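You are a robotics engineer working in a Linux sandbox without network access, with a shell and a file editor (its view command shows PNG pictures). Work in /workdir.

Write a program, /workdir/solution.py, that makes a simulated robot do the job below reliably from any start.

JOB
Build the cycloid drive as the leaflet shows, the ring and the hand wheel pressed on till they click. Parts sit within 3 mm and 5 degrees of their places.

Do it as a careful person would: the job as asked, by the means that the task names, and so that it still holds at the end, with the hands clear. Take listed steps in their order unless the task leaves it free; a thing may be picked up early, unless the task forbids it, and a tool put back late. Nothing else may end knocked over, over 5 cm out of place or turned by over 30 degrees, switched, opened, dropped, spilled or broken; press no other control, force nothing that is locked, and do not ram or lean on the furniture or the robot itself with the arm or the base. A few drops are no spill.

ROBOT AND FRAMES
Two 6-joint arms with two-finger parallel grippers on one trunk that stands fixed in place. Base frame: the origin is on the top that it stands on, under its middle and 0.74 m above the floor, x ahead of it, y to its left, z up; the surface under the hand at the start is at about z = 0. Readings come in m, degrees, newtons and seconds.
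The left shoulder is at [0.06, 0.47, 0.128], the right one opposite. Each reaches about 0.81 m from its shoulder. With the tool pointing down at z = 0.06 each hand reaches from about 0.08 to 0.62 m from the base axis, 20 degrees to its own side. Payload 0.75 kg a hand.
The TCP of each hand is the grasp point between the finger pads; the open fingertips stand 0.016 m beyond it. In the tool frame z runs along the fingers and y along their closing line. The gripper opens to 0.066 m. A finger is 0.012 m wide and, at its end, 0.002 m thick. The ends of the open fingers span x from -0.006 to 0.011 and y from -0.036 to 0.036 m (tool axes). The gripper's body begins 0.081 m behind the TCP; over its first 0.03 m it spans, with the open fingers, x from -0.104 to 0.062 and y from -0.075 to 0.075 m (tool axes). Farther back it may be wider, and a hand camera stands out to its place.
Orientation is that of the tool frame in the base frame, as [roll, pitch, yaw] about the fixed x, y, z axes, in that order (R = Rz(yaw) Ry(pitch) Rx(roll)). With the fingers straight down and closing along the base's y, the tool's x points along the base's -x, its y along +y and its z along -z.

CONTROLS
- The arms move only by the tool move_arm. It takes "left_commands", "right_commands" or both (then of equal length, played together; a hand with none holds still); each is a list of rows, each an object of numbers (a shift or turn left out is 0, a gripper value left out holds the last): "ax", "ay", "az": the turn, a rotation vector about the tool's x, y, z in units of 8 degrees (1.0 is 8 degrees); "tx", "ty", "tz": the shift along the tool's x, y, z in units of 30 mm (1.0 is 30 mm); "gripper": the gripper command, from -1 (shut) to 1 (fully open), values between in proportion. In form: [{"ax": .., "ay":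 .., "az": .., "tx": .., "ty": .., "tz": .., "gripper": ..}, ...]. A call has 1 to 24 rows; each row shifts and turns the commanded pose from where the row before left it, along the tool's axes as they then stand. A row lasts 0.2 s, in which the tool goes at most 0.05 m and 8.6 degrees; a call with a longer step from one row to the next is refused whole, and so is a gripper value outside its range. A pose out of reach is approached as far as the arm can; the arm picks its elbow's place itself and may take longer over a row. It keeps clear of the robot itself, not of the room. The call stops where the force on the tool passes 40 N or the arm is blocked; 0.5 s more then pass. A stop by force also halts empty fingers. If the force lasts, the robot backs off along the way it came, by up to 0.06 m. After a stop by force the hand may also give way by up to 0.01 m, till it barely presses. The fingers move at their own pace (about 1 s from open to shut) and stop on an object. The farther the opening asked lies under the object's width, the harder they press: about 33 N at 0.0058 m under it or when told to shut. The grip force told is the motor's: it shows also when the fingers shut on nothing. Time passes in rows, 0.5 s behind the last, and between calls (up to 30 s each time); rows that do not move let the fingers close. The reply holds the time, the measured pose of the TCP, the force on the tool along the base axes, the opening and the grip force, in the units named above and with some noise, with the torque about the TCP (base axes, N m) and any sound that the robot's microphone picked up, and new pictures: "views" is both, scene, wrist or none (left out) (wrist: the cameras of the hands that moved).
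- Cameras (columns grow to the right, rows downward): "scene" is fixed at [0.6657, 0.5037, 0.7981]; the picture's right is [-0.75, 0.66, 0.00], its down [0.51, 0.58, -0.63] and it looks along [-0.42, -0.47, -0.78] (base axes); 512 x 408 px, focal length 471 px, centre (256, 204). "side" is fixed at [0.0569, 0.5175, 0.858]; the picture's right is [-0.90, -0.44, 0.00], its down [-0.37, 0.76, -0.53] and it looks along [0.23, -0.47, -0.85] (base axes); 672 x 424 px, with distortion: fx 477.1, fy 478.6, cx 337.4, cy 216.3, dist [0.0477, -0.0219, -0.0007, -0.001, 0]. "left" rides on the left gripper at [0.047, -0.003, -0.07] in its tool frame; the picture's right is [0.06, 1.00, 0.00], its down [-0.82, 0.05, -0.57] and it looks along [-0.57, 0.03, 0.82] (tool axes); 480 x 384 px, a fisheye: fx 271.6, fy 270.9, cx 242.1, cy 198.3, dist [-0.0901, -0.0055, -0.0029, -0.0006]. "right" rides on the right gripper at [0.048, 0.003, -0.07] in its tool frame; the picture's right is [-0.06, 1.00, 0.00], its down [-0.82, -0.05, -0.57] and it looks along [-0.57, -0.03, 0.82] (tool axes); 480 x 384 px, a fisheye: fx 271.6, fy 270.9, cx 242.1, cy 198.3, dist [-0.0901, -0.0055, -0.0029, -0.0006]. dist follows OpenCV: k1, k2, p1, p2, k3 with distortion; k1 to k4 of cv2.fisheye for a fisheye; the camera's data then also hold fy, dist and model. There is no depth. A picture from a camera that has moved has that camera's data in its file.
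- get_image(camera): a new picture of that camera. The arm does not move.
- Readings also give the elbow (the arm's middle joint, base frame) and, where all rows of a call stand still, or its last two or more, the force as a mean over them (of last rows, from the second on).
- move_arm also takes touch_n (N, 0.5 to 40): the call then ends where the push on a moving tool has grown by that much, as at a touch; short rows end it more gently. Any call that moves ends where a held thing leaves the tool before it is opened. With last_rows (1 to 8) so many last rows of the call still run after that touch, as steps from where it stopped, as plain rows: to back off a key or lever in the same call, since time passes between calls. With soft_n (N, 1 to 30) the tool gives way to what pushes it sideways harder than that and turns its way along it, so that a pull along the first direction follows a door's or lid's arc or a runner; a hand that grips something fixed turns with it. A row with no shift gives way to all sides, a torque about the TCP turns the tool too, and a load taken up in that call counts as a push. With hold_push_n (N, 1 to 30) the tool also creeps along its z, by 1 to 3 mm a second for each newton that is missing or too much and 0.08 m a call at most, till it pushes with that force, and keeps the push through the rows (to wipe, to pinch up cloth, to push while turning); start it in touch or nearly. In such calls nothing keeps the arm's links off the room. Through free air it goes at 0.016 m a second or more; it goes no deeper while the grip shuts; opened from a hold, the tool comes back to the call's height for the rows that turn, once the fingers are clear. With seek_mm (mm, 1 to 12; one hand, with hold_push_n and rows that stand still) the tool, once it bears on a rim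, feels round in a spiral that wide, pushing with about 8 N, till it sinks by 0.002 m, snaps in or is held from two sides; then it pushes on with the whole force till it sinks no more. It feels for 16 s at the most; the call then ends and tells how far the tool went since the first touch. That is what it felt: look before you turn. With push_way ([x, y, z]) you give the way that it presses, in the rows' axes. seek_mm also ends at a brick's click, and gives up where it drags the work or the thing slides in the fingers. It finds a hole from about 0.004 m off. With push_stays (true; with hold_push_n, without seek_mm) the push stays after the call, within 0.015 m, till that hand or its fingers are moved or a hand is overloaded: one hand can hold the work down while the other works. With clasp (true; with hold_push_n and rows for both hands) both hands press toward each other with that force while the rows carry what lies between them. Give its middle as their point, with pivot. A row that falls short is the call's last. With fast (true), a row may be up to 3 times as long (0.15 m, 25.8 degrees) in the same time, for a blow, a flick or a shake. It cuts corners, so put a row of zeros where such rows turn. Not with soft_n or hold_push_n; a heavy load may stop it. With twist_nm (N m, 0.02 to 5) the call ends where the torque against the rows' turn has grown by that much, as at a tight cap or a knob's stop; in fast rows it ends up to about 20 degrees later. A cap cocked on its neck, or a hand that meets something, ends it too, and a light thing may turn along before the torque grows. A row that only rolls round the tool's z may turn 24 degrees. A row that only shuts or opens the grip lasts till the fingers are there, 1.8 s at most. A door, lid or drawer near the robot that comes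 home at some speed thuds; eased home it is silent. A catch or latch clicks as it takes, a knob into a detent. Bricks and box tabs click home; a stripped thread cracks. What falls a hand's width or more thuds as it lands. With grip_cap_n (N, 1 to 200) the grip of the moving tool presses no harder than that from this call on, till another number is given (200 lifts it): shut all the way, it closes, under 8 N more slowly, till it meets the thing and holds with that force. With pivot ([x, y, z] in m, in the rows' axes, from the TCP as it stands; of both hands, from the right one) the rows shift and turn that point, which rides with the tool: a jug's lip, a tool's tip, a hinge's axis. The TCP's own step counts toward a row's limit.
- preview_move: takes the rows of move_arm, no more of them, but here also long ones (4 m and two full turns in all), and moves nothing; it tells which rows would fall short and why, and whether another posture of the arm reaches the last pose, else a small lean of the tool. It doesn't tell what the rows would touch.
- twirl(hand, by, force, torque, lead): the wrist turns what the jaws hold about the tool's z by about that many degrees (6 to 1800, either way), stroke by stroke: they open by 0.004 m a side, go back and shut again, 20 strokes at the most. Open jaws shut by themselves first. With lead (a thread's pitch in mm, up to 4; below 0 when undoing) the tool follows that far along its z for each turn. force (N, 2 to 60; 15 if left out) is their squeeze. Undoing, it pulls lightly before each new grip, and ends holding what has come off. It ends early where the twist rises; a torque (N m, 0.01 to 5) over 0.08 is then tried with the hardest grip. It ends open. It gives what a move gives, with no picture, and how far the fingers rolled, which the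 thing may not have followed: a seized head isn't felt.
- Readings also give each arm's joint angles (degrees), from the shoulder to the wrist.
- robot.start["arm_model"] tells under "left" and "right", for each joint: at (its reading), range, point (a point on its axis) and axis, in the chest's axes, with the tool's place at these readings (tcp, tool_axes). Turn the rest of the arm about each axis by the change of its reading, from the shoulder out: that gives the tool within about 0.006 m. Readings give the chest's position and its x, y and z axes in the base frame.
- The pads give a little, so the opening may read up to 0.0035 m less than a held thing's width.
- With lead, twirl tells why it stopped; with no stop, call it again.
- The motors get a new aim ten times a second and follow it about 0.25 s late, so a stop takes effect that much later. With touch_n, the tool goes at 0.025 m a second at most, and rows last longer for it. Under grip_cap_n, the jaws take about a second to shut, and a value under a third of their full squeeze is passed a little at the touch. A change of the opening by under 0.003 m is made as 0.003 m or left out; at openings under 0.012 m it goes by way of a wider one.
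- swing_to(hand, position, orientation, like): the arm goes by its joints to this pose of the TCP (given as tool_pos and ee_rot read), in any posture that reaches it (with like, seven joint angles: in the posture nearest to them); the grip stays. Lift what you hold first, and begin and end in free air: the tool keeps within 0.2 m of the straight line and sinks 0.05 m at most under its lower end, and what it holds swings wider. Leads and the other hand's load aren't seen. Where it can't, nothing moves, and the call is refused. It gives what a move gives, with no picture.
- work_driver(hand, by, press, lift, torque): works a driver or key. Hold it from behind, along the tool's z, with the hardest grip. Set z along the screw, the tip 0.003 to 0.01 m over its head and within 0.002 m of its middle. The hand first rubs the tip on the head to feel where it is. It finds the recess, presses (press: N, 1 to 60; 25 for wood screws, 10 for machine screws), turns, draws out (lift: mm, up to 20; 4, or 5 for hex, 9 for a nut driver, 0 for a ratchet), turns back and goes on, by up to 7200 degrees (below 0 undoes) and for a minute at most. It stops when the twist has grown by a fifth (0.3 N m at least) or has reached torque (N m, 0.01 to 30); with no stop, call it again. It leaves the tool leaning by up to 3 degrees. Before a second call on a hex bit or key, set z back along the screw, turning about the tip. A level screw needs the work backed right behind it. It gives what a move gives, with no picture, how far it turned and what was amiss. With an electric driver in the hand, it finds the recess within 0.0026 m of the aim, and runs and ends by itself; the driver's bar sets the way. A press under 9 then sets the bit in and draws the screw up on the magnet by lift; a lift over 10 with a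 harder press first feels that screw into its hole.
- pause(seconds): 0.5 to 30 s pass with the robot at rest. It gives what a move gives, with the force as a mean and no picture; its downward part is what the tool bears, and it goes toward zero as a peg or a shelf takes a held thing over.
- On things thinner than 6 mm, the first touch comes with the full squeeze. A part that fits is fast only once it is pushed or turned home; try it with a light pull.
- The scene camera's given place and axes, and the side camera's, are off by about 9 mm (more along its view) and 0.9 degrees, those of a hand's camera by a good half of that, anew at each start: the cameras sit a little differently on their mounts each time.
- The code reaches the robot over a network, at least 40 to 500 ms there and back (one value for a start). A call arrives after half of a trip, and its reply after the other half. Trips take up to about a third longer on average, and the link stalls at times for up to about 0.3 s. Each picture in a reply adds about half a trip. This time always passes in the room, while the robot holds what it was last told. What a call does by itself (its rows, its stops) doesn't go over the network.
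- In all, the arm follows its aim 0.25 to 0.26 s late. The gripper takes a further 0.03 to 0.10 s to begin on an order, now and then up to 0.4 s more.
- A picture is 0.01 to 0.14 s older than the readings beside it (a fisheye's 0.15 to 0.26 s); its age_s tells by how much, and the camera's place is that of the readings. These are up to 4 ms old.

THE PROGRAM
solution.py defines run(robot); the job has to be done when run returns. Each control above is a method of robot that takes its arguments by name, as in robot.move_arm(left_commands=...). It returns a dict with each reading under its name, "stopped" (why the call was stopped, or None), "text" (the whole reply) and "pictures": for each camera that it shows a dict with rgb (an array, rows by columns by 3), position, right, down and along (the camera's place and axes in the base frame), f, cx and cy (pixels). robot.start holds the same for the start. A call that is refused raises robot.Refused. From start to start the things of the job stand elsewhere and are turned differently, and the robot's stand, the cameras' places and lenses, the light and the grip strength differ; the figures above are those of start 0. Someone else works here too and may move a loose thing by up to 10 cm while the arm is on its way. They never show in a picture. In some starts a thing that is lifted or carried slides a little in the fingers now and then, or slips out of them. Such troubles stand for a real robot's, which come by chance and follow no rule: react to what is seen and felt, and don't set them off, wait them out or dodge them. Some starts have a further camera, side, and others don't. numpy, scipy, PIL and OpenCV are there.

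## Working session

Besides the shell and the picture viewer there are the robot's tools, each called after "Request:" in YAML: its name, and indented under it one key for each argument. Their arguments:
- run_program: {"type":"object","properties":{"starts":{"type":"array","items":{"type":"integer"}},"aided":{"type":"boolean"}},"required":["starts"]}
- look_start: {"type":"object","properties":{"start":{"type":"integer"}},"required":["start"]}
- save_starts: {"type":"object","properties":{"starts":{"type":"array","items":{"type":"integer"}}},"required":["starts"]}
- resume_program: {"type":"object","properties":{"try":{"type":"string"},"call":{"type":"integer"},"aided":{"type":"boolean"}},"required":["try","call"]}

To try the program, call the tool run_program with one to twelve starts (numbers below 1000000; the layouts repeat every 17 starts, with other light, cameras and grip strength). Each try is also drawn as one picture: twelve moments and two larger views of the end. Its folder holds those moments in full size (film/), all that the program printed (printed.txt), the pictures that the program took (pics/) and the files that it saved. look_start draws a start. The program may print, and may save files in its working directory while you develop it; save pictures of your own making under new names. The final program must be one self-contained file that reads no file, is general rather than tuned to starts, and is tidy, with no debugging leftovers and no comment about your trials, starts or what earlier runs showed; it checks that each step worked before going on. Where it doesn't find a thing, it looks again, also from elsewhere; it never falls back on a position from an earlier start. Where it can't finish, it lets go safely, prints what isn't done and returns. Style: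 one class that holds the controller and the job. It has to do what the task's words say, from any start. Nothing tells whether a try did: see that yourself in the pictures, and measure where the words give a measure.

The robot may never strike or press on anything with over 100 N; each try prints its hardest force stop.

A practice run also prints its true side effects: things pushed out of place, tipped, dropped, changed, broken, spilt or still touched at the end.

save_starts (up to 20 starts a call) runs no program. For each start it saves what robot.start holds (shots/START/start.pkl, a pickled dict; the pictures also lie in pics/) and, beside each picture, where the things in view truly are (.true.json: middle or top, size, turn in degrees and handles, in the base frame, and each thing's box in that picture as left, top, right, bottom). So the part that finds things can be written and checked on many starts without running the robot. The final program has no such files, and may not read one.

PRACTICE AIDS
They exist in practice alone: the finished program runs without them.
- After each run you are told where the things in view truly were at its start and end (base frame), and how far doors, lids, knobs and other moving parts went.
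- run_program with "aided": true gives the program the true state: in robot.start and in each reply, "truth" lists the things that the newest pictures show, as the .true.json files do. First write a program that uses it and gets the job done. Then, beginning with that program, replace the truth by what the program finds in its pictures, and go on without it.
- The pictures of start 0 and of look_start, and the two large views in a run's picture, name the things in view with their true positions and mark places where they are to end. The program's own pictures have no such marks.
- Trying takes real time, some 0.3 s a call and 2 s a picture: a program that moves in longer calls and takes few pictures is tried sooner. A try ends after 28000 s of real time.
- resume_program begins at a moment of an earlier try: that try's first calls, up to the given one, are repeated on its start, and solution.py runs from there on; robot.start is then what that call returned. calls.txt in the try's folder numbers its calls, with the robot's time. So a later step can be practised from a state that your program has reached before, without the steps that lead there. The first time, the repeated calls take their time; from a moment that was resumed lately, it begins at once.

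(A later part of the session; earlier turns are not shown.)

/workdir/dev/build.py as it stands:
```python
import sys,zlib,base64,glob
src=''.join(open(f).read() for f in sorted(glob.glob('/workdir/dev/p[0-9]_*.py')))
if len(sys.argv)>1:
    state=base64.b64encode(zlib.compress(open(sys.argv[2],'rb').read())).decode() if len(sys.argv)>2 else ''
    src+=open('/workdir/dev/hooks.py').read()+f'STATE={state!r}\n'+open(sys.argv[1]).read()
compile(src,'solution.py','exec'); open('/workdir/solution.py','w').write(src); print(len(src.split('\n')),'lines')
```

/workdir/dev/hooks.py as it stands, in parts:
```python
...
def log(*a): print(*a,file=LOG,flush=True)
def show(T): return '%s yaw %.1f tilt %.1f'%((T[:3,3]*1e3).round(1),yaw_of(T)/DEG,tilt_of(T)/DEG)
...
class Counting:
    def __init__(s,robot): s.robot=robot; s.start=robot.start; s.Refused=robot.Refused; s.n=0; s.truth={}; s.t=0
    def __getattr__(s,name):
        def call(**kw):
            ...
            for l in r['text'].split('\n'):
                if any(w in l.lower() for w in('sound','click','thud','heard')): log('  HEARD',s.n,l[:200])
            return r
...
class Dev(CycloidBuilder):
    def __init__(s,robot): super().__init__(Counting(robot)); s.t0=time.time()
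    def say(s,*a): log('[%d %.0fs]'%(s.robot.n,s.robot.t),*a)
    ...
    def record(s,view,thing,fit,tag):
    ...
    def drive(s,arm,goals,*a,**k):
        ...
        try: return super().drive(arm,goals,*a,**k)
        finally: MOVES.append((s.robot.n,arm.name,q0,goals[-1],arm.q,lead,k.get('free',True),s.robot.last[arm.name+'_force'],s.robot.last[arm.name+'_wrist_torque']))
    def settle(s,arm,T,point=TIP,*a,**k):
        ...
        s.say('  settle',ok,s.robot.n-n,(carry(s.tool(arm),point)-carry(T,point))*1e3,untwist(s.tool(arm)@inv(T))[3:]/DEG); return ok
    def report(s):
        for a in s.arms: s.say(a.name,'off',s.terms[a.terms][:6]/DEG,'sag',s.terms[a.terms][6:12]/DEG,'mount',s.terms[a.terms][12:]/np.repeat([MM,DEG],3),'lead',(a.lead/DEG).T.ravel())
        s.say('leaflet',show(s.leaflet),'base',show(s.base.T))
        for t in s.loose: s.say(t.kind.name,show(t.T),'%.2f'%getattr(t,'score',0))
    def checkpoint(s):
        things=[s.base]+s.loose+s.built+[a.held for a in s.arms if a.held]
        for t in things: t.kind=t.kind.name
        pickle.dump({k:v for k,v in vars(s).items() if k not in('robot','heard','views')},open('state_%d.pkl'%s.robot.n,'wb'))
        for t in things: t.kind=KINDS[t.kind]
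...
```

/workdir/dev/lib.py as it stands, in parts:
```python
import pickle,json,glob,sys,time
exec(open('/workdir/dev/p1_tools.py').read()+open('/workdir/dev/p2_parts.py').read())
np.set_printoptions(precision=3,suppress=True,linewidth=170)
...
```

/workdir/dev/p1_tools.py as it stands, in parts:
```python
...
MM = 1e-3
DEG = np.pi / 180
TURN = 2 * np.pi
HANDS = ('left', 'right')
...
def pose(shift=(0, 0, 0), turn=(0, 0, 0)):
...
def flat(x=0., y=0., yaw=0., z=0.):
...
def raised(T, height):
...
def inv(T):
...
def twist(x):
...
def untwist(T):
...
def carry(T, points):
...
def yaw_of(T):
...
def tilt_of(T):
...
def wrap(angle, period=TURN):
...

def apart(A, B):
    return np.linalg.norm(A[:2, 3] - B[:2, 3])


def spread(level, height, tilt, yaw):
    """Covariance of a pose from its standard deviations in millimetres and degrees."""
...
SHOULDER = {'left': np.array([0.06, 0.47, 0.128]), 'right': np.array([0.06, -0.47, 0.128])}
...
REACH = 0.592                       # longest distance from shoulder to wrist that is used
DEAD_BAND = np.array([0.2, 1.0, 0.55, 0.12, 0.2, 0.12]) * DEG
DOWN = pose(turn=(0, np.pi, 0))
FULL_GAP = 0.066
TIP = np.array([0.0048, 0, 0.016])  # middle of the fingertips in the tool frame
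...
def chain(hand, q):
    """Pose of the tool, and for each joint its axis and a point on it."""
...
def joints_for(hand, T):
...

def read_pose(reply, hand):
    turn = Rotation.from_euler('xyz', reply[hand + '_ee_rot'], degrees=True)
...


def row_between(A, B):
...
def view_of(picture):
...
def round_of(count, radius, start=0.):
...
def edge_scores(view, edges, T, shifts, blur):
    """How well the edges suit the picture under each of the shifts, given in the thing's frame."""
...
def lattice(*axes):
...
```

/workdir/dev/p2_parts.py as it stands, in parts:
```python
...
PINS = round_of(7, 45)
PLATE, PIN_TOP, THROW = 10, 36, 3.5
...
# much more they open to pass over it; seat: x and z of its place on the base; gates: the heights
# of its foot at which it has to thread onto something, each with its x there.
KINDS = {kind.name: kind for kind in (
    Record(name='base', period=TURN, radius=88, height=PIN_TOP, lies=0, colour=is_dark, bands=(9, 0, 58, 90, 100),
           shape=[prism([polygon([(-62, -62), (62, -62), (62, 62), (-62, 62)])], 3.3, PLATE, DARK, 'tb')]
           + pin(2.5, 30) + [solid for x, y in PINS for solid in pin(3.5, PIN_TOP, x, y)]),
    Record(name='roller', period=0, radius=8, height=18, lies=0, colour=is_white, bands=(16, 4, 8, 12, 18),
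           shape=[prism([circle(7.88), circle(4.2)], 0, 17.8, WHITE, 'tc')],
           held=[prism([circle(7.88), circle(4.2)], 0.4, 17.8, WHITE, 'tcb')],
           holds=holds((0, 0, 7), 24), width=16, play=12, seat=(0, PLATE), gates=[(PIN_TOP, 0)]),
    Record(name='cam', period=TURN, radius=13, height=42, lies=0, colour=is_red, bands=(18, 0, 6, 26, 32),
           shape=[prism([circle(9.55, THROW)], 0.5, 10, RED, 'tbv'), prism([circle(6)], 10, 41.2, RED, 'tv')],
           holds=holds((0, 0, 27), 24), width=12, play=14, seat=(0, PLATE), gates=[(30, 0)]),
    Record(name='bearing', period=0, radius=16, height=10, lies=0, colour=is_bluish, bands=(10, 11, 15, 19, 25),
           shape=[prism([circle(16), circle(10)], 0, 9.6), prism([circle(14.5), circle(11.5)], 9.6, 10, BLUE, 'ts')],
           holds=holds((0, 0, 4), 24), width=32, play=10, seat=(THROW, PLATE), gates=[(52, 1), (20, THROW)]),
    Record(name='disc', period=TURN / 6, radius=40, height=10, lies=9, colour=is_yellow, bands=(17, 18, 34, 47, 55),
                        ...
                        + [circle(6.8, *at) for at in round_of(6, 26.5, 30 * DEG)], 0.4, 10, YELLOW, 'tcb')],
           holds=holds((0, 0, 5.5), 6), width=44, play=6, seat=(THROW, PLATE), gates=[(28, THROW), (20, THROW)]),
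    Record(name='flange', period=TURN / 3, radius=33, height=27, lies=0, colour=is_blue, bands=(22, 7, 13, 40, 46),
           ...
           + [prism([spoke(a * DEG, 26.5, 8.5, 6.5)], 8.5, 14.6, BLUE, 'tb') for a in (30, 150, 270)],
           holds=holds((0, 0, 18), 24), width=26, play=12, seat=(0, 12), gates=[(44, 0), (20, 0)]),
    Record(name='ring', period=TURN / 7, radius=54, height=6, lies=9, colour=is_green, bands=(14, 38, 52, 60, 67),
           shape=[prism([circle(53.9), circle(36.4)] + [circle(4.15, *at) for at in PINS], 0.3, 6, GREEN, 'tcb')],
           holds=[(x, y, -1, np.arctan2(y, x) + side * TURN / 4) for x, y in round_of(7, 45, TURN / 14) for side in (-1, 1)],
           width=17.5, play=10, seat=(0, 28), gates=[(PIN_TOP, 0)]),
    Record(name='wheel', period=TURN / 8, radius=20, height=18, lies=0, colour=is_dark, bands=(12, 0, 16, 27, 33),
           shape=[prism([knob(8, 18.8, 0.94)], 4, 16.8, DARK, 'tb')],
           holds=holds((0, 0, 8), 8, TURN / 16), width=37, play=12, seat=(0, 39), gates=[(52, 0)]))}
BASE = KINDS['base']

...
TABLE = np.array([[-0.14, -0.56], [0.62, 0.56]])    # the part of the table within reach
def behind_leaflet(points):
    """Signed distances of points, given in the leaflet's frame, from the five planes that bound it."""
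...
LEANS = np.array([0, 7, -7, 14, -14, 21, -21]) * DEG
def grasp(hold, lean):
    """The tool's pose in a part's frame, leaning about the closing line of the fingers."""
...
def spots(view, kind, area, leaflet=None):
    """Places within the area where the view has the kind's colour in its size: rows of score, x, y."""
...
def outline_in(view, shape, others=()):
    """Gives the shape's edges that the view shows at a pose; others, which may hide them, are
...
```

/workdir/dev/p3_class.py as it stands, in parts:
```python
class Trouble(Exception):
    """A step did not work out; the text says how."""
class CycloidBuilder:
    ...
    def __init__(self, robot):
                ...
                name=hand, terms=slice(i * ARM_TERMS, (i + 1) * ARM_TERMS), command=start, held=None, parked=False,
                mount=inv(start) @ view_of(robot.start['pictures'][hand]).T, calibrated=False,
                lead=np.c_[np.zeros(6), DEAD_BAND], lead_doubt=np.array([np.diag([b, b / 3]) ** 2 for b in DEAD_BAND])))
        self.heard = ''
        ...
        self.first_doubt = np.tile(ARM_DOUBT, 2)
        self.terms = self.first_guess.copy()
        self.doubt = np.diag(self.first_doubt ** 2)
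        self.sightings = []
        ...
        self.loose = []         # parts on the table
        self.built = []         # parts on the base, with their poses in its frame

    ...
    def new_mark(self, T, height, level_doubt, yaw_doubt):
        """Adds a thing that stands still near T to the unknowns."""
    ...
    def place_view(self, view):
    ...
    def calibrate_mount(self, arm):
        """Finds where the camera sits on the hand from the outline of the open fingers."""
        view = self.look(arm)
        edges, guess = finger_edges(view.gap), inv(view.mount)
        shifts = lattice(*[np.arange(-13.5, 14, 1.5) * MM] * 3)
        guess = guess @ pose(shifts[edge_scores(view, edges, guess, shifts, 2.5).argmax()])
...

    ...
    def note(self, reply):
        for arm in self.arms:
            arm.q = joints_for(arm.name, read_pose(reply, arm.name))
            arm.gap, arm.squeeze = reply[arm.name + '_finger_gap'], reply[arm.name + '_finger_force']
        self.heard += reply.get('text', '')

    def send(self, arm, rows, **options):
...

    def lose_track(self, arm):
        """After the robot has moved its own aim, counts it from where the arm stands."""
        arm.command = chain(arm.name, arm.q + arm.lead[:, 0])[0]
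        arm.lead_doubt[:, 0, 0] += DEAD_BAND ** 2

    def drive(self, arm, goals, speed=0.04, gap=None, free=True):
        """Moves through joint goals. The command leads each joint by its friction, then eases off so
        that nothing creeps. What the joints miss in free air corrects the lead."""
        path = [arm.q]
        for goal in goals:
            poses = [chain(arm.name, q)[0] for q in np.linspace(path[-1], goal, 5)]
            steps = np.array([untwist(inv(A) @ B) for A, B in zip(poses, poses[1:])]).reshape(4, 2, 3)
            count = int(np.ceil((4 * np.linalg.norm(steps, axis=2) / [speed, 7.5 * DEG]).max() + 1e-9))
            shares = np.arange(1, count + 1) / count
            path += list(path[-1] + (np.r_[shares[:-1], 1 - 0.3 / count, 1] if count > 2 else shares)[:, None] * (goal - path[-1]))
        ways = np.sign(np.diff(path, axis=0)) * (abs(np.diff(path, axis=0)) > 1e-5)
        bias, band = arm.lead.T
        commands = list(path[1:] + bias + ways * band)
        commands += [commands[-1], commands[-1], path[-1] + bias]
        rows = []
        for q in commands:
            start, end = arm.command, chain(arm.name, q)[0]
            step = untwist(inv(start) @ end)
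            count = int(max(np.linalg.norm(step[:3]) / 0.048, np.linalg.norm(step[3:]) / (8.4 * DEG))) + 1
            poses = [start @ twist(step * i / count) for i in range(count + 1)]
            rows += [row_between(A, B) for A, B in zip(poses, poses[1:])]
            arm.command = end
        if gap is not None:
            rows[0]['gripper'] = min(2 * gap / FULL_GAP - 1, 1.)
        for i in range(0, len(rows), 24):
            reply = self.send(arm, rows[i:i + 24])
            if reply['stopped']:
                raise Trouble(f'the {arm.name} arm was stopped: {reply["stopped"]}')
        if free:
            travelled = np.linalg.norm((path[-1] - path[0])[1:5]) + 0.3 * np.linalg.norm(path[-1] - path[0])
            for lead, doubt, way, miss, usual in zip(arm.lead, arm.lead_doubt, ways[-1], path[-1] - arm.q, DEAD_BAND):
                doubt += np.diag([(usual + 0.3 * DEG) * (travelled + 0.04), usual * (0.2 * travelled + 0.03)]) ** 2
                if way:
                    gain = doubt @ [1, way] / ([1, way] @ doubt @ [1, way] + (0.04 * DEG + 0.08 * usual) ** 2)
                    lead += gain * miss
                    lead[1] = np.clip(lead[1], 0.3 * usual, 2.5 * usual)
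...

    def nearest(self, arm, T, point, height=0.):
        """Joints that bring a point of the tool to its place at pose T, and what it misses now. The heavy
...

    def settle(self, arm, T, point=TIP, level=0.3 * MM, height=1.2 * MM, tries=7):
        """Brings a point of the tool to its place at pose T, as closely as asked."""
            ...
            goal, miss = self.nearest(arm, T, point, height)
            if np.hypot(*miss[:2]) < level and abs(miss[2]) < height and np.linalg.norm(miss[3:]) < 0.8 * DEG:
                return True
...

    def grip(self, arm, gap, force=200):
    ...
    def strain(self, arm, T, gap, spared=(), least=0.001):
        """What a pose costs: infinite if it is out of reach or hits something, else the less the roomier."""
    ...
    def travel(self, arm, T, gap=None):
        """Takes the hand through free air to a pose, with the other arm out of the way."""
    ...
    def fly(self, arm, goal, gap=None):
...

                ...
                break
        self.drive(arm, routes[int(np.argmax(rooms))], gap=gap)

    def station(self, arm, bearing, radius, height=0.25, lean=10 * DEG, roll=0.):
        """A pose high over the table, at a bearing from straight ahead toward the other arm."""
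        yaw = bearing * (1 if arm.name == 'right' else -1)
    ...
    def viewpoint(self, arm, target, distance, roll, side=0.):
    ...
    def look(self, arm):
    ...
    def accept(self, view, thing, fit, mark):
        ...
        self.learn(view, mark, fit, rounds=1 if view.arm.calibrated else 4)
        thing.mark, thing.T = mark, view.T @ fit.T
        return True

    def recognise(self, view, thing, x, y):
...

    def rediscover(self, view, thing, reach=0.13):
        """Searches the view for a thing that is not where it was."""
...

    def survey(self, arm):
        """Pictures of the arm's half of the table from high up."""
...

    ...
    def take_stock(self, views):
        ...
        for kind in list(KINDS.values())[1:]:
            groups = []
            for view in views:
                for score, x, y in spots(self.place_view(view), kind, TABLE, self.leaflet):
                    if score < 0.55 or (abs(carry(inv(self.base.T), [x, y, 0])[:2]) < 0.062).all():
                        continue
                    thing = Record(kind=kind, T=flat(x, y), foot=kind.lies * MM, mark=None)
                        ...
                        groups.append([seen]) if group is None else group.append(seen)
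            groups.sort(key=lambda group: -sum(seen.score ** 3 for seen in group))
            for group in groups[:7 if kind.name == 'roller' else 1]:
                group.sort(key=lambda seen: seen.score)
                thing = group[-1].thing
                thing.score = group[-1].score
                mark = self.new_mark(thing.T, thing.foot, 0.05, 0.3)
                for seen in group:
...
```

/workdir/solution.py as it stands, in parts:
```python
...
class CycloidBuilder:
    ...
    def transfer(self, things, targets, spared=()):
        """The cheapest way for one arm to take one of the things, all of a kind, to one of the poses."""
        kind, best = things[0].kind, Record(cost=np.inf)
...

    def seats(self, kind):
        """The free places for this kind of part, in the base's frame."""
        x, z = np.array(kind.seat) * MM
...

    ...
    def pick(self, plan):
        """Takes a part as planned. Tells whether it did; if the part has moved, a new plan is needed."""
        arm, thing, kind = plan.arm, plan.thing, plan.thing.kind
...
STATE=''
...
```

View /workdir/dev/g.png

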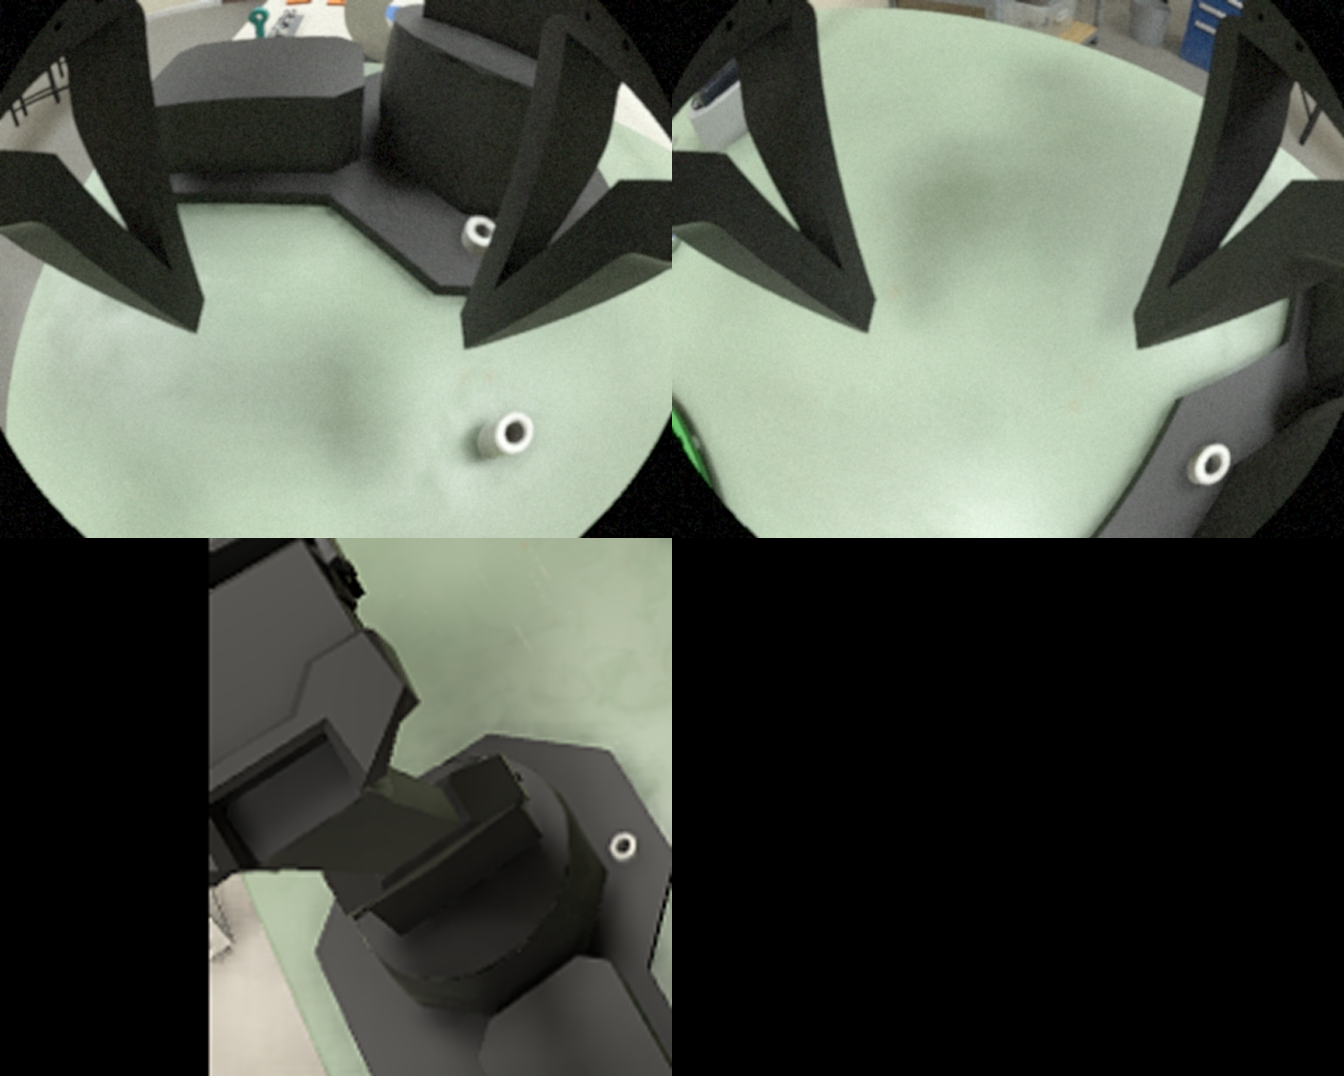

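```bash
cd /workdir; cp -r dev /tmp/dev_bak1; python - <<'EOF'
import re
def sub(path,old,new,count=1):
    s=open(path).read(); assert old in s,(path,old[:60]); open(path,'w').write(s.replace(old,new,count))
p1,p2,p3='dev/p1_tools.py','dev/p2_parts.py','dev/p3_class.py'
sub(p1,"DEAD_BAND = np.array([0.2, 1.0, 0.55, 0.12, 0.2, 0.12]) * DEG\n","DEAD_BAND = np.array([0.2, 1.0, 0.4, 0.13, 0.2, 0.2]) * DEG\n")
sub(p1,"def read_pose(reply, hand):",'''def friction(hand, q):
    """For each joint, the middle and half width of the range of command offsets that leave it at rest."""
    out = np.hypot(*(chain(hand, q)[2][3] - SHOULDER[hand])[:2])
    return np.c_[np.array([0, -2.85, -1.1, 0, 0, 0]) * out * DEG, DEAD_BAND + np.eye(6)[1] * 2 * (out - 0.35) * DEG]


def read_pose(reply, hand):''')
sub(p3,'''                mount=inv(start) @ view_of(robot.start['pictures'][hand]).T, calibrated=False,
                lead=np.c_[np.zeros(6), DEAD_BAND], lead_doubt=np.array([np.diag([b, b / 3]) ** 2 for b in DEAD_BAND])))''',
'''                mount=inv(start) @ view_of(robot.start['pictures'][hand]).T, calibrated=False, anchored=False,
                lead=np.zeros((6, 2)), lead_doubt=np.array([np.diag([b / 4, b / 4]) ** 2 for b in DEAD_BAND])))''')
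sub(p3,'''            arm.gap, arm.squeeze = reply[arm.name + '_finger_gap'], reply[arm.name + '_finger_force']
''','''            arm.gap, arm.joints = reply[arm.name + '_finger_gap'], reply[arm.name + '_joint angles']
''')
s=open(p3).read()
a=s.index('    def lose_track'); b=s.index('    def nearest')
s=s[:a]+'''    def lose_track(self, arm):
        """After the robot has moved its own aim, counts it from where the arm stands."""
        arm.command, arm.anchored = chain(arm.name, arm.q)[0], False

    def anchor(self, arm):
        """Gives the robot its aim outright, in free air; rows only shift it."""
        T = chain(arm.name, arm.q + friction(arm.name, arm.q)[:, 0])[0]
        turn = Rotation.from_matrix(T[:3, :3]).as_euler('xyz', degrees=True)
        try:
            reply = self.robot.swing_to(hand=arm.name, position=T[:3, 3].tolist(), orientation=turn.tolist(),
                                        like=list(arm.joints))
        except self.robot.Refused:
            return
        self.note(reply)
        arm.command, arm.anchored = T, not reply['stopped']

    def drive(self, arm, goals, speed=0.04, gap=None, free=True):
        """Moves through joint goals. The command leads each joint by its friction, then eases off so
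        that nothing creeps. What the joints miss in free air corrects the lead."""
        path = [arm.q]
        for goal in goals:
            poses = [chain(arm.name, q)[0] for q in np.linspace(path[-1], goal, 5)]
            steps = np.array([untwist(inv(A) @ B) for A, B in zip(poses, poses[1:])]).reshape(4, 2, 3)
            count = int((4 * np.linalg.norm(steps, axis=2) / [speed, 7.5 * DEG]).max()) + 1
            shares = np.arange(1, count + 1) / count
            shares = np.r_[shares[:-1], 1 - 0.3 / count, 1] if count > 2 else shares
            path += list(path[-1] + shares[:, None] * (goal - path[-1]))
        ways = np.sign(np.diff(path, axis=0)) * (abs(np.diff(path, axis=0)) > 1e-5)
        bias, band = np.array([friction(arm.name, q) + arm.lead for q in path[1:]]).transpose(2, 0, 1)
        commands = list(path[1:] + bias + ways * band)
        commands += [commands[-1], commands[-1], path[-1] + bias[-1]]
        rows = []
        for q in commands:
            start, end = arm.command, chain(arm.name, q)[0]
            step = untwist(inv(start) @ end)
            count = int(max(np.linalg.norm(step[:3]) / 0.048, np.linalg.norm(step[3:]) / (8.4 * DEG))) + 1
            poses = [start @ twist(step * i / count) for i in range(count + 1)]
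            rows += [row_between(A, B) for A, B in zip(poses, poses[1:])]
            arm.command = end
        if gap is not None:
            rows[0]['gripper'] = min(2 * gap / FULL_GAP - 1, 1.)
        for i in range(0, len(rows), 24):
            reply = self.send(arm, rows[i:i + 24])
            if reply['stopped']:
                raise Trouble(f'the {arm.name} arm was stopped: {reply["stopped"]}')
        if free and arm.anchored:
            self.adapt_lead(arm, ways[-1], path[-1] - arm.q, np.linalg.norm(path[-1] - path[0]))

    def adapt_lead(self, arm, ways, misses, travelled):
        for lead, doubt, way, miss, usual in zip(arm.lead, arm.lead_doubt, ways, misses, DEAD_BAND):
            doubt += np.eye(2) * (usual * (0.02 + 0.15 * min(travelled, 1))) ** 2
            if way:
                gain = doubt @ [1, way] / ([1, way] @ doubt @ [1, way] + (DEG * (0.14 + min(travelled, 0.3))) ** 2)
                lead[:] = (lead + gain * miss).clip(-0.6 * usual, 0.6 * usual)
                doubt -= np.outer(gain, [1, way] @ doubt)

'''+s[b:]
s=s.replace("level=0.3 * MM, height=1.2 * MM, tries=7","level=0.5 * MM, height=1.2 * MM, tries=5").replace("np.linalg.norm(miss[3:]) < 0.8 * DEG","np.linalg.norm(miss[3:]) < DEG")
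s=s.replace('''        self.drive(arm, routes[int(np.argmax(rooms))], gap=gap)
''','''        self.drive(arm, routes[int(np.argmax(rooms))], gap=gap)
        if not arm.anchored:
            self.anchor(arm)
''')
s=s.replace('''        thing.mark, thing.T = mark, view.T @ fit.T
        return True
''','''        thing.mark, thing.T = mark, turned_like(view.T @ fit.T, thing.T, thing.kind.period)
        return True
''')
a=s.index('    def rediscover'); b=s.index('    def survey')
s=s[:a]+'''    def candidates(self, view, kind, area):
        """The loose parts of a kind that a view shows within an area."""
        found = []
        for score, x, y in spots(view, kind, area, self.leaflet)[:8]:
            if score < 0.5 or (abs(carry(inv(self.base.T), [x, y, 0])[:2]) < 0.062).all():
                continue
            things = [Record(kind=kind, T=flat(x, y), foot=foot * MM, mark=None) for foot in {kind.lies, 0}]
            fits = [(self.recognise(view, thing, x, y), thing) for thing in things]
            fit, thing = max(fits, key=lambda entry: entry[0].share if entry[0] else 0)
            if fit and fit.share > 0.55:
                thing.T = view.T @ fit.T
                found.append(Record(thing=thing, view=view, fit=fit, score=score * fit.share))
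        return found

    def restock(self, view, kind, near):
        """Updates the loose parts of a kind round a place from a view. Gives those that it shows."""
        shown = []
        for seen in self.candidates(view, kind, near[:2, 3] + [[-0.13], [0.13]]):
            known = [thing for thing in self.loose if thing.kind is kind and apart(thing.T, seen.thing.T) < 0.014]
            thing = known[0] if known else seen.thing
            thing.foot = seen.thing.foot
            if seen.fit.share > (0.6 if known else 0.7):
                self.accept(view, thing, seen.fit, self.new_mark(seen.thing.T, thing.foot, 0.05, 0.3))
                self.loose += [] if known else [thing]
                shown.append(thing)
        return shown

    def see_base(self, view, anew=False):
        """Updates the base's pose from a view. Anew: it may have shifted since it was last seen."""
        base = self.base
        if anew:
            base.mark = self.new_mark(base.T, 0., 3 * MM, 2 * DEG)
        if self.measure(view, base):
            return True
        for _, x, y in spots(view, BASE, base.T[:2, 3] + [[-0.13], [0.13]], self.leaflet)[:2]:
            fit = self.recognise(view, base, x, y)
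            if fit and fit.share > 0.65:
                return self.accept(view, base, fit, self.new_mark(view.T @ fit.T, 0., 0.05, 0.3))
        return False

'''+s[b:]
s=s.replace('''                view = self.look(arm)
                good += self.measure(view, self.base) or self.rediscover(view, self.base)
''','''                good += self.see_base(self.look(arm))
''')
a=s.index('            groups = []\n'); b=s.index('            groups.sort(')
s=s[:a]+'''            groups = []
            for seen in (seen for view in views for seen in self.candidates(self.place_view(view), kind, TABLE)):
                group = next((group for group in groups if apart(group[0].thing.T, seen.thing.T) < 0.02), None)
                groups.append([seen]) if group is None else group.append(seen)
'''+s[b:]
s=s.replace("for group in groups[:7 if kind.name == 'roller' else 1]:","for group in groups[:len(self.seats(kind))]:").replace("                thing.score = group[-1].score\n","")
s=s.replace('''        for arm in self.arms:
            self.calibrate_mount(arm)
''','''        for arm in self.arms:
            self.anchor(arm)
            self.calibrate_mount(arm)
''')
s=s.replace('''        self.terms = self.first_guess.copy()
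''','''        self.terms = self.first_guess.copy()
''')
open(p3,'w').write(s)
sub(p1,"def apart(A, B):",'''def turned_like(T, other, period):
    """Of the poses in which a thing looks as it does at T, the one turned most like the other."""
    turn = yaw_of(other) - yaw_of(T)
    return T @ flat(yaw=turn - wrap(turn, period) if period else turn)


def apart(A, B):''')
sub(p2,"gates=[(PIN_TOP, 0)]),\n    Record(name='cam'","gates=[(PIN_TOP, 0, 0.45)]),\n    Record(name='cam'")
sub(p2,"gates=[(30, 0)]","gates=[(30, 0, 0.4)]")
sub(p2,"gates=[(52, 1), (20, THROW)]","gates=[(52, -2.5, 1.2), (20, 0, 0.35)]")
sub(p2,"gates=[(28, THROW), (20, THROW)]","gates=[(28, 0, 0.5), (20, 0, 0.35)]")
sub(p2,"seat=(0, 12), gates=[(44, 0), (20, 0)]","seat=(0, 11.5), gates=[(44, 0, 0.35), (20, 0, 0.5)]")
sub(p2,"holds=[(x, y, -1,","holds=[(x, y, 0.8,")
sub(p2,"seat=(0, 28), gates=[(PIN_TOP, 0)]","seat=(0, 28), gates=[(PIN_TOP, 0, 0.4)]")
sub(p2,"gates=[(52, 0)]","gates=[(52, 0, 0.35)]")
sub(p2,"of its foot at which it has to thread onto something, each with its x there.","of its foot at which it has to thread onto something, each with its shift in x and its leeway.")
EOF
cat > dev/p4_job.py <<'EOF'

    # ------------------------------------------------------------ planning

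    def seats(self, kind):
        """The free places for this kind of part, in the base's frame."""
        x, z = np.array(kind.seat) * MM
        places = [flat(px * MM, py * MM, 0, z) for px, py in PINS] if kind is ROLLER else [flat(x, 0, 0, z)]
        return [seat for seat in places
                if all(part.kind is not kind or apart(part.seat, seat) > 0.01 for part in self.built)]

    def effort(self, arm, kind, T, spared):
        """What it costs to take or leave a part with the tool at T, coming from above."""
        gap = (kind.width + kind.play) * MM
        cost = self.strain(arm, T, gap, spared)
        return cost if cost == np.inf else cost + self.strain(arm, raised(T, 0.048), gap, spared)

    def transfer(self, things, targets, spared=()):
        """The cheapest way for one arm to take one of the things, all of a kind, to one of the poses."""
        kind, best = things[0].kind, Record(cost=np.inf)
        yaws = np.array(kind.holds)[:, 3]
        turns = yaws[:, None] - yaws
        misfit = np.where(abs(wrap(turns, kind.period)) < 1e-3, 0, np.inf) if kind.period else 0 * turns
        for lean, arm in product(LEANS, self.arms):
            extra = (lean / (10 * DEG)) ** 2 + 0.5 * arm.parked
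            if extra >= best.cost:
                continue
            grasps = [grasp(hold, lean) for hold in kind.holds]
            takes = np.array([[self.effort(arm, kind, thing.T @ G, [thing]) for G in grasps] for thing in things])
            if takes.min() == np.inf:
                continue
            puts = np.array([[self.effort(arm, kind, T @ G, [*things, *spared]) for G in grasps] for T in targets])
            total = extra + takes.min(0)[:, None] + puts.min(0) + misfit
            take, put = np.unravel_index(total.argmin(), total.shape)
            if total[take, put] < best.cost:
                best = Record(cost=total[take, put], arm=arm, thing=things[takes[:, take].argmin()], grasp=grasps[take],
                              target=targets[puts[:, put].argmin()])
        return best

    def free_spots(self, kind, spared=()):
        """Bare places on the table between the arms, the roomiest and best reached first."""
        xy = lattice(np.arange(0.1, 0.45, 0.02), np.arange(-0.24, 0.241, 0.02))
        points = np.c_[xy, np.zeros(len(xy))]
        rooms = [np.linalg.norm(xy - thing.T[:2, 3], axis=1) - thing.kind.radius * MM
                 for thing in self.loose + self.rests if not any(thing is other for other in spared)]
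        rooms += [np.linalg.norm((abs(carry(inv(self.base.T), points)[:, :2]) - 0.062).clip(0), axis=1),
                  behind_leaflet(carry(inv(self.leaflet), points)).max(1) - 0.05, np.hypot(*xy.T) - 0.1]
        room = np.min(rooms, 0) - kind.radius * MM
        far = np.max([np.linalg.norm(xy - SHOULDER[hand][:2], axis=1) for hand in HANDS], 0)
        return [xy[i] for i in np.argsort(far.clip(0.53) - room.clip(0, 0.03)) if room[i] > 0.008]

    def ferry(self, things, targets):
        """A first leg to a place on the table from where the part can be taken on to one of the poses."""
        kind, best = things[0].kind, Record(cost=np.inf)
        for count, spot in enumerate(self.free_spots(kind, things)[:30]):
            for yaw in np.arange(3) / 3 * kind.period if kind.period else [0]:
                stop = Record(kind=kind, T=flat(*spot, yaw))
                second = self.transfer([stop], targets, [self.base, *things])
                if second.cost < best.cost:
                    first = self.transfer(things, [stop.T])
                    first.cost += second.cost
                    best = min(best, first, key=lambda plan: plan.cost)
            if best.cost < 3 + count:
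                break
        return best

    def best_target(self, arm, targets, spared=()):
        """Of the poses, and those that look the same, the one to which the held part is best brought."""
        kind = arm.held.kind
        turns = np.arange(0, TURN - 1e-6, kind.period or TURN / 36)
        options = [T @ flat(yaw=turn) for T in targets for turn in turns]
        tools = [T @ inv(arm.held.in_hand) for T in options]
        costs = [self.effort(arm, kind, T, spared) + 0.2 * abs(joints_for(arm.name, T)[5] - arm.q[5]) for T in tools]
        return options[np.argmin(costs)] if min(costs) < np.inf else None

    # ------------------------------------------------------------ taking a part

    def pick(self, plan):
        """Takes a part as planned. Tells whether it did; if the part has moved, a new plan is needed."""
        arm, thing, kind = plan.arm, plan.thing, plan.thing.kind
        planned = thing.T
        above = kind.height * MM - carry(plan.grasp, TIP)[2]
        self.travel(arm, raised(planned @ plan.grasp, max(above + 0.03, 0.045)), FULL_GAP)
        if not any(thing is other for other in self.restock(self.look(arm), kind, planned)):
            self.loose = [other for other in self.loose if other is not thing]
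            self.look_round(arm, kind, planned)
            return False
        if abs(wrap(yaw_of(thing.T) - yaw_of(planned))) > 12 * DEG:
            return False
        self.settle(arm, raised(thing.T @ plan.grasp, above + 0.007), level=2 * MM, height=3 * MM)
        if not self.measure(self.look(arm), thing):
            return False
        self.grip(arm, (kind.width + kind.play) * MM)
        self.settle(arm, raised(thing.T @ plan.grasp, above + 0.004), level=0.12 * kind.play * MM, height=2.5 * MM)
        self.settle(arm, thing.T @ plan.grasp, level=0.8 * MM, height=0.9 * MM, tries=4)
        self.measure(self.look(arm), thing)
        self.grip(arm, 0)
        thing.in_hand = inv(self.tool(arm)) @ thing.T
        thing.in_hand[1, 3] -= carry(thing.in_hand @ plan.grasp, TIP)[1]
        arm.held = thing
        self.loose = [other for other in self.loose if other is not thing]
        if thing.foot:
            self.rests.append(Record(kind=kind, T=thing.T))
        self.check_grip(arm)
        self.check_hold(self.look(arm))
        self.rise(arm, 0.045)
        return True

    def look_round(self, arm, kind, place):
        """Looks from higher up for a part that is not where it was."""
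        known = len(self.loose)
        for roll in (0, 90 * DEG, -90 * DEG):
            T = self.viewpoint(arm, place[:3, 3], 0.26, roll)
            if T is not None and len(self.loose) == known:
                self.travel(arm, T, FULL_GAP)
                self.restock(self.look(arm), kind, place)

    def rise(self, arm, height):
        T = self.tool(arm)
        self.drive(arm, [self.aim(arm, raised(T, share * height)) for share in (0.3, 1)], speed=0.012, free=False)

    def check_grip(self, arm):
        if abs(arm.gap - (arm.held.kind.width - 1) * MM) > 3.5 * MM:
            raise Trouble(f'the {arm.held.kind.name} is not held as it should be')

    def check_hold(self, view):
        """Measures how the part sits between the fingers, where it may have slid. Tells whether it is seen."""
        thing, to_camera = view.arm.held, inv(view.mount)
        outline = outline_in(view, getattr(thing.kind, 'held', thing.kind.shape))
        doubt = spread(0.8, 0.8, 1.5, 2 if thing.kind.period else 0.1)
        fits = [fit_pose(view, outline, to_camera @ thing.in_hand, doubt, (7, 5, 3, 2, 2))]
        if not fits[0] or fits[0].share < 0.75:
            slid = []
            for swing in np.arange(-24, 25, 4) * DEG:
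                T = to_camera @ pose(TIP, (0, swing, 0)) @ pose(-TIP) @ thing.in_hand
                shifts = lattice(np.arange(-6, 7) * MM, [0], np.arange(-4, 9) * MM) @ (view.mount @ T)[:3, :3]
                edges = outline(T)
                if len(edges) >= 14:
                    scores = edge_scores(view, edges, T, shifts, 1.5)
                    slid.append((scores.max(), T @ pose(shifts[scores.argmax()])))
            for _, T in sorted(slid, key=lambda entry: -entry[0])[:3]:
                fits.append(fit_pose(view, outline, T, doubt, (5, 3, 2, 2)))
        fit = max(filter(None, fits), key=lambda fit: fit.share + 0.12 * (fit is fits[0]), default=None)
        return self.accept_hold(view, fit)

    def accept_hold(self, view, fit):
        if fit is None or fit.share < 0.55:
            return False
        view.arm.held.in_hand = view.mount @ fit.T
        return True

    # ------------------------------------------------------------ putting a part down

    def holding(self, arm, T):
        """The tool's pose that has the held part at T."""
        return T @ inv(arm.held.in_hand)

    def height_over(self, arm, T):
        return (inv(T) @ self.tool(arm) @ arm.held.in_hand)[2, 3]

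    def lower(self, arm, T, push=0.004):
        """Lowers the held part in steps till it is at T or bears on something. Tells how high over T it stays."""
        aim = self.height_over(arm, T)
        while True:
            aim = max(aim - 0.009, -push)
            goal, _ = self.nearest(arm, self.holding(arm, raised(T, aim)), arm.held.in_hand[:3, 3])
            self.drive(arm, [goal], speed=0.005, free=False)
            height = self.height_over(arm, T)
            if aim == -push or height > aim + 0.009:
                return height

    def let_go(self, arm):
        thing = arm.held
        thing.T = self.tool(arm) @ thing.in_hand
        self.grip(arm, (thing.kind.width + 0.6 * thing.kind.play) * MM)
        arm.held = None
        self.rise(arm, 0.05)
        self.grip(arm, FULL_GAP)
        return thing

    def set_down(self, arm, wish=None):
        """Stands the held part on a bare place of the table, if it can at the pose wished for."""
        kind = arm.held.kind
        yaw = yaw_of(self.tool(arm) @ arm.held.in_hand)
        places = ([] if wish is None else [wish]) + [flat(*spot, yaw) for spot in self.free_spots(kind)]
        T = next((T for T in (self.best_target(arm, [place]) for place in places) if T is not None), None)
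        if T is None:
            raise Trouble(f'there is no place to put the {kind.name} down')
        self.travel(arm, self.holding(arm, raised(T, 0.04)))
        self.check_grip(arm)
        self.check_hold(self.look(arm))
        self.settle(arm, self.holding(arm, raised(T, 0.008)), level=2 * MM, height=2 * MM)
        self.lower(arm, T)
        thing = self.let_go(arm)
        thing.foot, thing.T = 0., flat(*thing.T[:2, 3], yaw_of(thing.T))
        self.loose.append(thing)

    # ------------------------------------------------------------ putting a part in

    def watch(self, arm, anew=False):
        """Measures the held part and the base in one picture."""
        view = self.look(arm)
        self.check_grip(arm)
        seen = self.check_hold(view)
        if not self.see_base(view, anew):
            raise Trouble('the base is not where it was')
        return seen

    def thread(self, arm, seat, gate, shift, leeway):
        """Brings the held part's foot down past a height at which it has to fit onto something."""
        misses = [(0, 0)] * 3 + round_of(4, 0.7 * MM) + round_of(6, 1.4 * MM, 0.5)
        for x, y in misses:
            at = pose((x + shift * MM, y, gate * MM - seat[2, 3])) @ seat
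            for level in (2.5 * leeway * MM, leeway * MM):
                self.settle(arm, self.holding(arm, self.base.T @ raised(at, 0.003)), arm.held.in_hand[:3, 3], level)
                if level > leeway * MM:
                    self.watch(arm)
            for depth in (0.005, 0.009):
                if self.lower(arm, self.base.T @ at, depth) < -0.002:
                    return
            self.rise(arm, 0.005)
        raise Trouble(f'the {arm.held.kind.name} does not go on')

    def insert(self, arm):
        """Takes the held part to a free seat and leaves it there."""
        kind = arm.held.kind
        top = max([PIN_TOP * MM] + [part.seat[2, 3] + part.kind.height * MM for part in self.built])
        for _ in range(4):
            base = self.base.T
            target = self.best_target(arm, [base @ seat for seat in self.seats(kind)], [self.base])
            if target is None:
                raise Trouble(f'the {kind.name} can\'t reach its seat as it is held')
            seat, tool = inv(base) @ target, self.holding(arm, target)
            self.travel(arm, raised(tool, top + 0.012 - seat[2, 3]))
            self.watch(arm, anew=True)
            change = inv(tool) @ self.holding(arm, self.base.T @ seat)
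            if np.linalg.norm(change[:3, 3]) < 0.008 and np.linalg.norm(untwist(change)[3:]) < 6 * DEG:
                break
        for gate in kind.gates:
            self.thread(arm, seat, *gate)
        if kind.name in ('ring', 'wheel'):
            self.press(arm, seat)
        else:
            self.lower(arm, self.base.T @ seat, 0.003)
        part = self.let_go(arm)
        part.seat = seat
        self.built.append(part)
        return part

    def inspect(self, view, part):
        """The pose in the base's frame of a part on it, or None if the view doesn't show it at its seat."""
        base = inv(view.T) @ self.base.T
        doubt = spread(0.8, 1, 0.7, 6 if part.kind.period else 0.1)
        fit = fit_pose(view, self.outline(view, part), base @ part.seat, doubt, (6, 4, 3, 2, 2))
        return inv(base) @ fit.T if fit and fit.share > 0.55 else None

    def press(self, arm, seat):
        self.heard = ''
        self.send(arm, [{'tx': 0.}] * 15, hold_push_n=25)
        self.lose_track(arm)

    # ------------------------------------------------------------ the job

    def add_part(self, kind):
        """Does the next thing that brings a part of this kind nearer to its seat."""
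        things = [thing for thing in self.loose if thing.kind is kind]
        if not things:
            self.take_stock([view for arm in self.arms for view in self.survey(arm)])
            return
        targets = [self.base.T @ seat for seat in self.seats(kind)]
        plan = direct = self.transfer(things, targets, [self.base])
        if direct.cost > 8:
            plan = min(direct, self.ferry(things, targets), key=lambda way: way.cost + 4 * (way is not direct))
        if plan.cost == np.inf:
            raise Trouble(f'the {kind.name} is out of reach')
        if not self.pick(plan):
            return
        if plan is not direct:
            self.set_down(plan.arm, plan.target)
            return
        part = self.insert(plan.arm)
        view = self.look(plan.arm)
        self.see_base(view, anew=True)
        self.inspect(view, part)
EOF
python - <<'EOF'
def sub(path,old,new,count=1):
    s=open(path).read(); assert old in s,(path,old[:60]); open(path,'w').write(s.replace(old,new,count))
sub('/workdir/dev/p2_parts.py',"BASE = KINDS['base']","BASE, ROLLER, CAM, BEARING, DISC, FLANGE, RING, WHEEL = KINDS.values()")
sub('/workdir/dev/p3_class.py',"        self.built = [] ","        self.rests = []         # the stands from which parts were taken\n        self.built = [] ")
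h='/workdir/dev/hooks.py'
sub(h,"    def report(s):",'''    def accept_hold(s,view,fit):
        s.record(view,view.arm.held,fit,'held'); return super().accept_hold(view,fit)
    def inspect(s,view,part):
        global fit_pose
        old=fit_pose; got=[]
        def fit_pose(*a): got.append(old(*a)); return got[-1]
        try: T=super().inspect(view,part)
        finally: fit_pose=old
        s.record(view,part,got[-1],'insp'); s.say('INSPECT',part.kind.name,None if T is None else show(inv(part.seat)@T)); return T
    def pick(s,plan):
        s.say('PICK',plan.thing.kind.name,plan.arm.name,'cost %.1f'%plan.cost,show(plan.thing.T),'lean %.0f'%(180-tilt_of(plan.grasp)/DEG),'to',(plan.target[:3,3]*1e3).round())
        ok=super().pick(plan); s.say('picked',ok,plan.arm.gap); return ok
    def lower(s,arm,T,push=0.004):
        h=super().lower(arm,T,push); s.say('  lower %s push %.0f:'%(arm.held.kind.name,push*1e3),show(inv(T)@s.tool(arm)@arm.held.in_hand),s.robot.last[arm.name+'_force']); return h
    def take_stock(s,views):
        super().take_stock(views); s.report()
    def report(s):''')
sub(h,"        for t in s.loose: s.say(t.kind.name,show(t.T),'%.2f'%getattr(t,'score',0))","        s.say('loose',' '.join('%s(%.0f,%.0f,%.0f)'%(t.kind.name,*t.T[:3,3]*1e3) for t in s.loose))")
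s=open(h).read()
s=s.replace("[s.base]+s.loose+s.built","[s.base]+s.loose+s.rests+s.built").replace("(s.robot.n,arm.name,q0,goals[-1],arm.q,lead,","(s.robot.n,arm.name,q0,goals[-1],arm.q,lead+friction(arm.name,goals[-1]),")
s=s.replace("        for t in [s.base]+s.loose+s.rests+s.built+[a.held for a in s.arms if a.held]: t.kind=KINDS[t.kind]\n","        for t in [s.base]+s.loose+s.rests+s.built+[a.held for a in s.arms if a.held]: t.kind=KINDS[t.kind]\n")
s=s.replace("if any(w in l.lower() for w in('sound','click','thud','heard')): log('  HEARD',s.n,l[:200])","if l and not l.startswith(('time_s','left_','right_','chest ','truth')): log('  TEXT',s.n,l[:240])")
open(h,'w').write(s)
EOF
cat > dev/e4.py <<'EOF'
def experiment(d):
    for a in d.arms:
        a.lead=np.zeros((6,2)); a.lead_doubt=np.array([np.diag([b/4,b/4])**2 for b in DEAD_BAND]); d.anchor(a)
    rb=d.robot
    def press(arm,seat):
        d.watch(arm); d.checkpoint()
        for n in (8,15,22,30):
            r=d.send(arm,[{'tx':0.}]*10,hold_push_n=n); d.say('press',n,r[arm.name+'_force'],r.get(arm.name+'_mean force'),show(inv(d.base.T@seat)@d.tool(arm)@arm.held.in_hand),list(r.keys()) if n==8 else '')
            d.lose_track(arm); d.check_hold(d.look(arm))
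            if 'click' in d.heard: break
        d.heard=''
    d.press=press
    for kind in (RING,WHEEL):
        for i in range(4):
            if d.seats(kind): d.add_part(kind)
        d.checkpoint()
EOF
python dev/build.py dev/e4.py runs/010_start1/state_629.pkl
```

```text
1502 lines
```

Request:
resume_program:
  try: "010_start1"
  call: 629
  aided: true

```text
start 1: the program crashed; ended at 1106 s after 0 calls; force stops 0; side effects: none; picture: runs/012_start1/film.png
truly, at the start (base frame, m): drive base middle [0.278, -0.018, 0.018], turned 51.0 degrees; roller middle [0.109, -0.188, 0.009], turned 3.0 degrees; roller middle [0.347, 0.108, 0.009], turned -60.0 degrees; roller middle [0.081, -0.118, 0.009], turned -47.0 degrees; roller middle [0.257, 0.309, 0.009], turned -53.0 degrees; roller middle [0.122, 0.142, 0.009], turned -126.0 degrees; roller middle [0.04, 0.304, 0.009], turned 176.0 degrees; roller middle [-0.025, 0.327, 0.009], turned -63.0 degrees; eccentric cam middle [0.355, -0.241, 0.021], turned 163.0 degrees; cam bearing middle [0.115, 0.064, 0.005], turned -158.0 degrees; lobed disc middle [0.224, -0.196, 0.014], turned -108.0 degrees; output flange middle [-0.051, -0.3, 0.014], turned 45.0 degrees; pin ring middle [0.233, 0.194, 0.012], turned -86.0 degrees; hand wheel middle [0.147, -0.014, 0.009], turned 117.0 degrees; leaflet middle [0.488, -0.081, 0.133], turned -90.0 degrees; disc rest middle [0.224, -0.196, 0.005], turned -108.0 degrees
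truly, at the end (base frame, m): drive base middle [0.278, -0.018, 0.018], turned 51.0 degrees; roller middle [0.306, -0.054, 0.019], turned 148.0 degrees; roller middle [0.237, -0.038, 0.019], turned -157.0 degrees; roller middle [0.267, -0.062, 0.019], turned 124.0 degrees; roller middle [0.237, 0.002, 0.019], turned -64.0 degrees; roller middle [0.268, 0.026, 0.019], turned -117.0 degrees; roller middle [0.307, 0.017, 0.019], turned 49.0 degrees; roller middle [0.039, 0.392, 0.009], turned -66.0 degrees; eccentric cam middle [0.279, -0.015, 0.031], turned 62.0 degrees; cam bearing middle [0.279, -0.016, 0.015], turned 121.0 degrees; lobed disc middle [0.279, -0.016, 0.015], turned -11.0 degrees; output flange middle [0.282, -0.023, 0.025], turned 51.0 degrees; pin ring middle [0.233, 0.194, 0.012], turned -86.0 degrees; hand wheel middle [0.147, -0.014, 0.009], turned 117.0 degrees; disc rest middle [0.224, -0.196, 0.005], turned -108.0 degrees; leaflet middle [0.488, -0.081, 0.133], turned -90.0 degrees
Traceback (most recent call last):
  File "solution.py", line 1478, in run
    d=Dev(robot)
  File "solution.py", line 1423, in __init__
    def __init__(s,robot): super().__init__(Counting(robot)); s.t0=time.time()
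                           ~~~~~~~~~~~~~~~~^^^^^^^^^^^^^^^^^
  File "solution.py", line 665, in __init__
    mount=inv(start) @ view_of(robot.start['pictures'][hand]).T, calibrated=False, anchored=False,
                               ~~~~~~~~~~~~~~~~~~~~~~~^^^^^^
KeyError: 'left'
```

```bash
cd /workdir; python - <<'EOF'
h='/workdir/dev/hooks.py'; s=open(h).read()
s=s.replace("    def __init__(s,robot): super().__init__(Counting(robot)); s.t0=time.time()\n","""    def __init__(s,robot):
        if STATE: s.robot=Counting(robot); s.heard=''; s.rests=[]
        else: super().__init__(Counting(robot))
        s.t0=time.time()
""").replace("if k not in('robot','heard','views')","if k not in('robot','heard','views','t0') and not callable(v)")
open(h,'w').write(s)
EOF
python dev/build.py dev/e4.py runs/010_start1/state_629.pkl
```

```text
1505 lines
```

Request:
resume_program:
  try: "010_start1"
  call: 629
  aided: true

```text
start 1: the program ran to its end; ended at 1260 s after 89 calls; force stops 0; side effects: none; picture: runs/013_start1/film.png
truly, at the start (base frame, m): drive base middle [0.278, -0.018, 0.018], turned 51.0 degrees; roller middle [0.109, -0.188, 0.009], turned 3.0 degrees; roller middle [0.347, 0.108, 0.009], turned -60.0 degrees; roller middle [0.081, -0.118, 0.009], turned -47.0 degrees; roller middle [0.257, 0.309, 0.009], turned -53.0 degrees; roller middle [0.122, 0.142, 0.009], turned -126.0 degrees; roller middle [0.04, 0.304, 0.009], turned 176.0 degrees; roller middle [-0.025, 0.327, 0.009], turned -63.0 degrees; eccentric cam middle [0.355, -0.241, 0.021], turned 163.0 degrees; cam bearing middle [0.115, 0.064, 0.005], turned -158.0 degrees; lobed disc middle [0.224, -0.196, 0.014], turned -108.0 degrees; output flange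 middle [-0.051, -0.3, 0.014], turned 45.0 degrees; pin ring middle [0.233, 0.194, 0.012], turned -86.0 degrees; hand wheel middle [0.147, -0.014, 0.009], turned 117.0 degrees; leaflet middle [0.488, -0.081, 0.133], turned -90.0 degrees; disc rest middle [0.224, -0.196, 0.005], turned -108.0 degrees
truly, at the end (base frame, m): drive base middle [0.277, -0.025, 0.018], turned 51.0 degrees; roller middle [0.304, -0.06, 0.019], turned 149.0 degrees; roller middle [0.236, -0.043, 0.019], turned -157.0 degrees; roller middle [0.266, -0.068, 0.019], turned 124.0 degrees; roller middle [0.237, -0.004, 0.019], turned -65.0 degrees; roller middle [0.268, 0.019, 0.019], turned -117.0 degrees; roller middle [0.306, 0.01, 0.019], turned 49.0 degrees; roller middle [0.039, 0.392, 0.009], turned -66.0 degrees; eccentric cam middle [0.279, -0.021, 0.031], turned 62.0 degrees; lobed disc middle [0.279, -0.021, 0.015], turned -10.0 degrees; output flange middle [0.282, -0.029, 0.025], turned 51.0 degrees; pin ring middle [0.277, -0.024, 0.033], turned -1.0 degrees; hand wheel middle [0.277, -0.024, 0.049], turned 164.0 degrees; disc rest middle [0.224, -0.196, 0.005], turned -108.0 degrees; leaflet middle [0.488, -0.081, 0.133], turned -90.0 degrees; ring rest middle [0.234, 0.194, 0.005], turned -86.0 degrees
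calls 89 t 1259.7 real 4307 cpu 5
```

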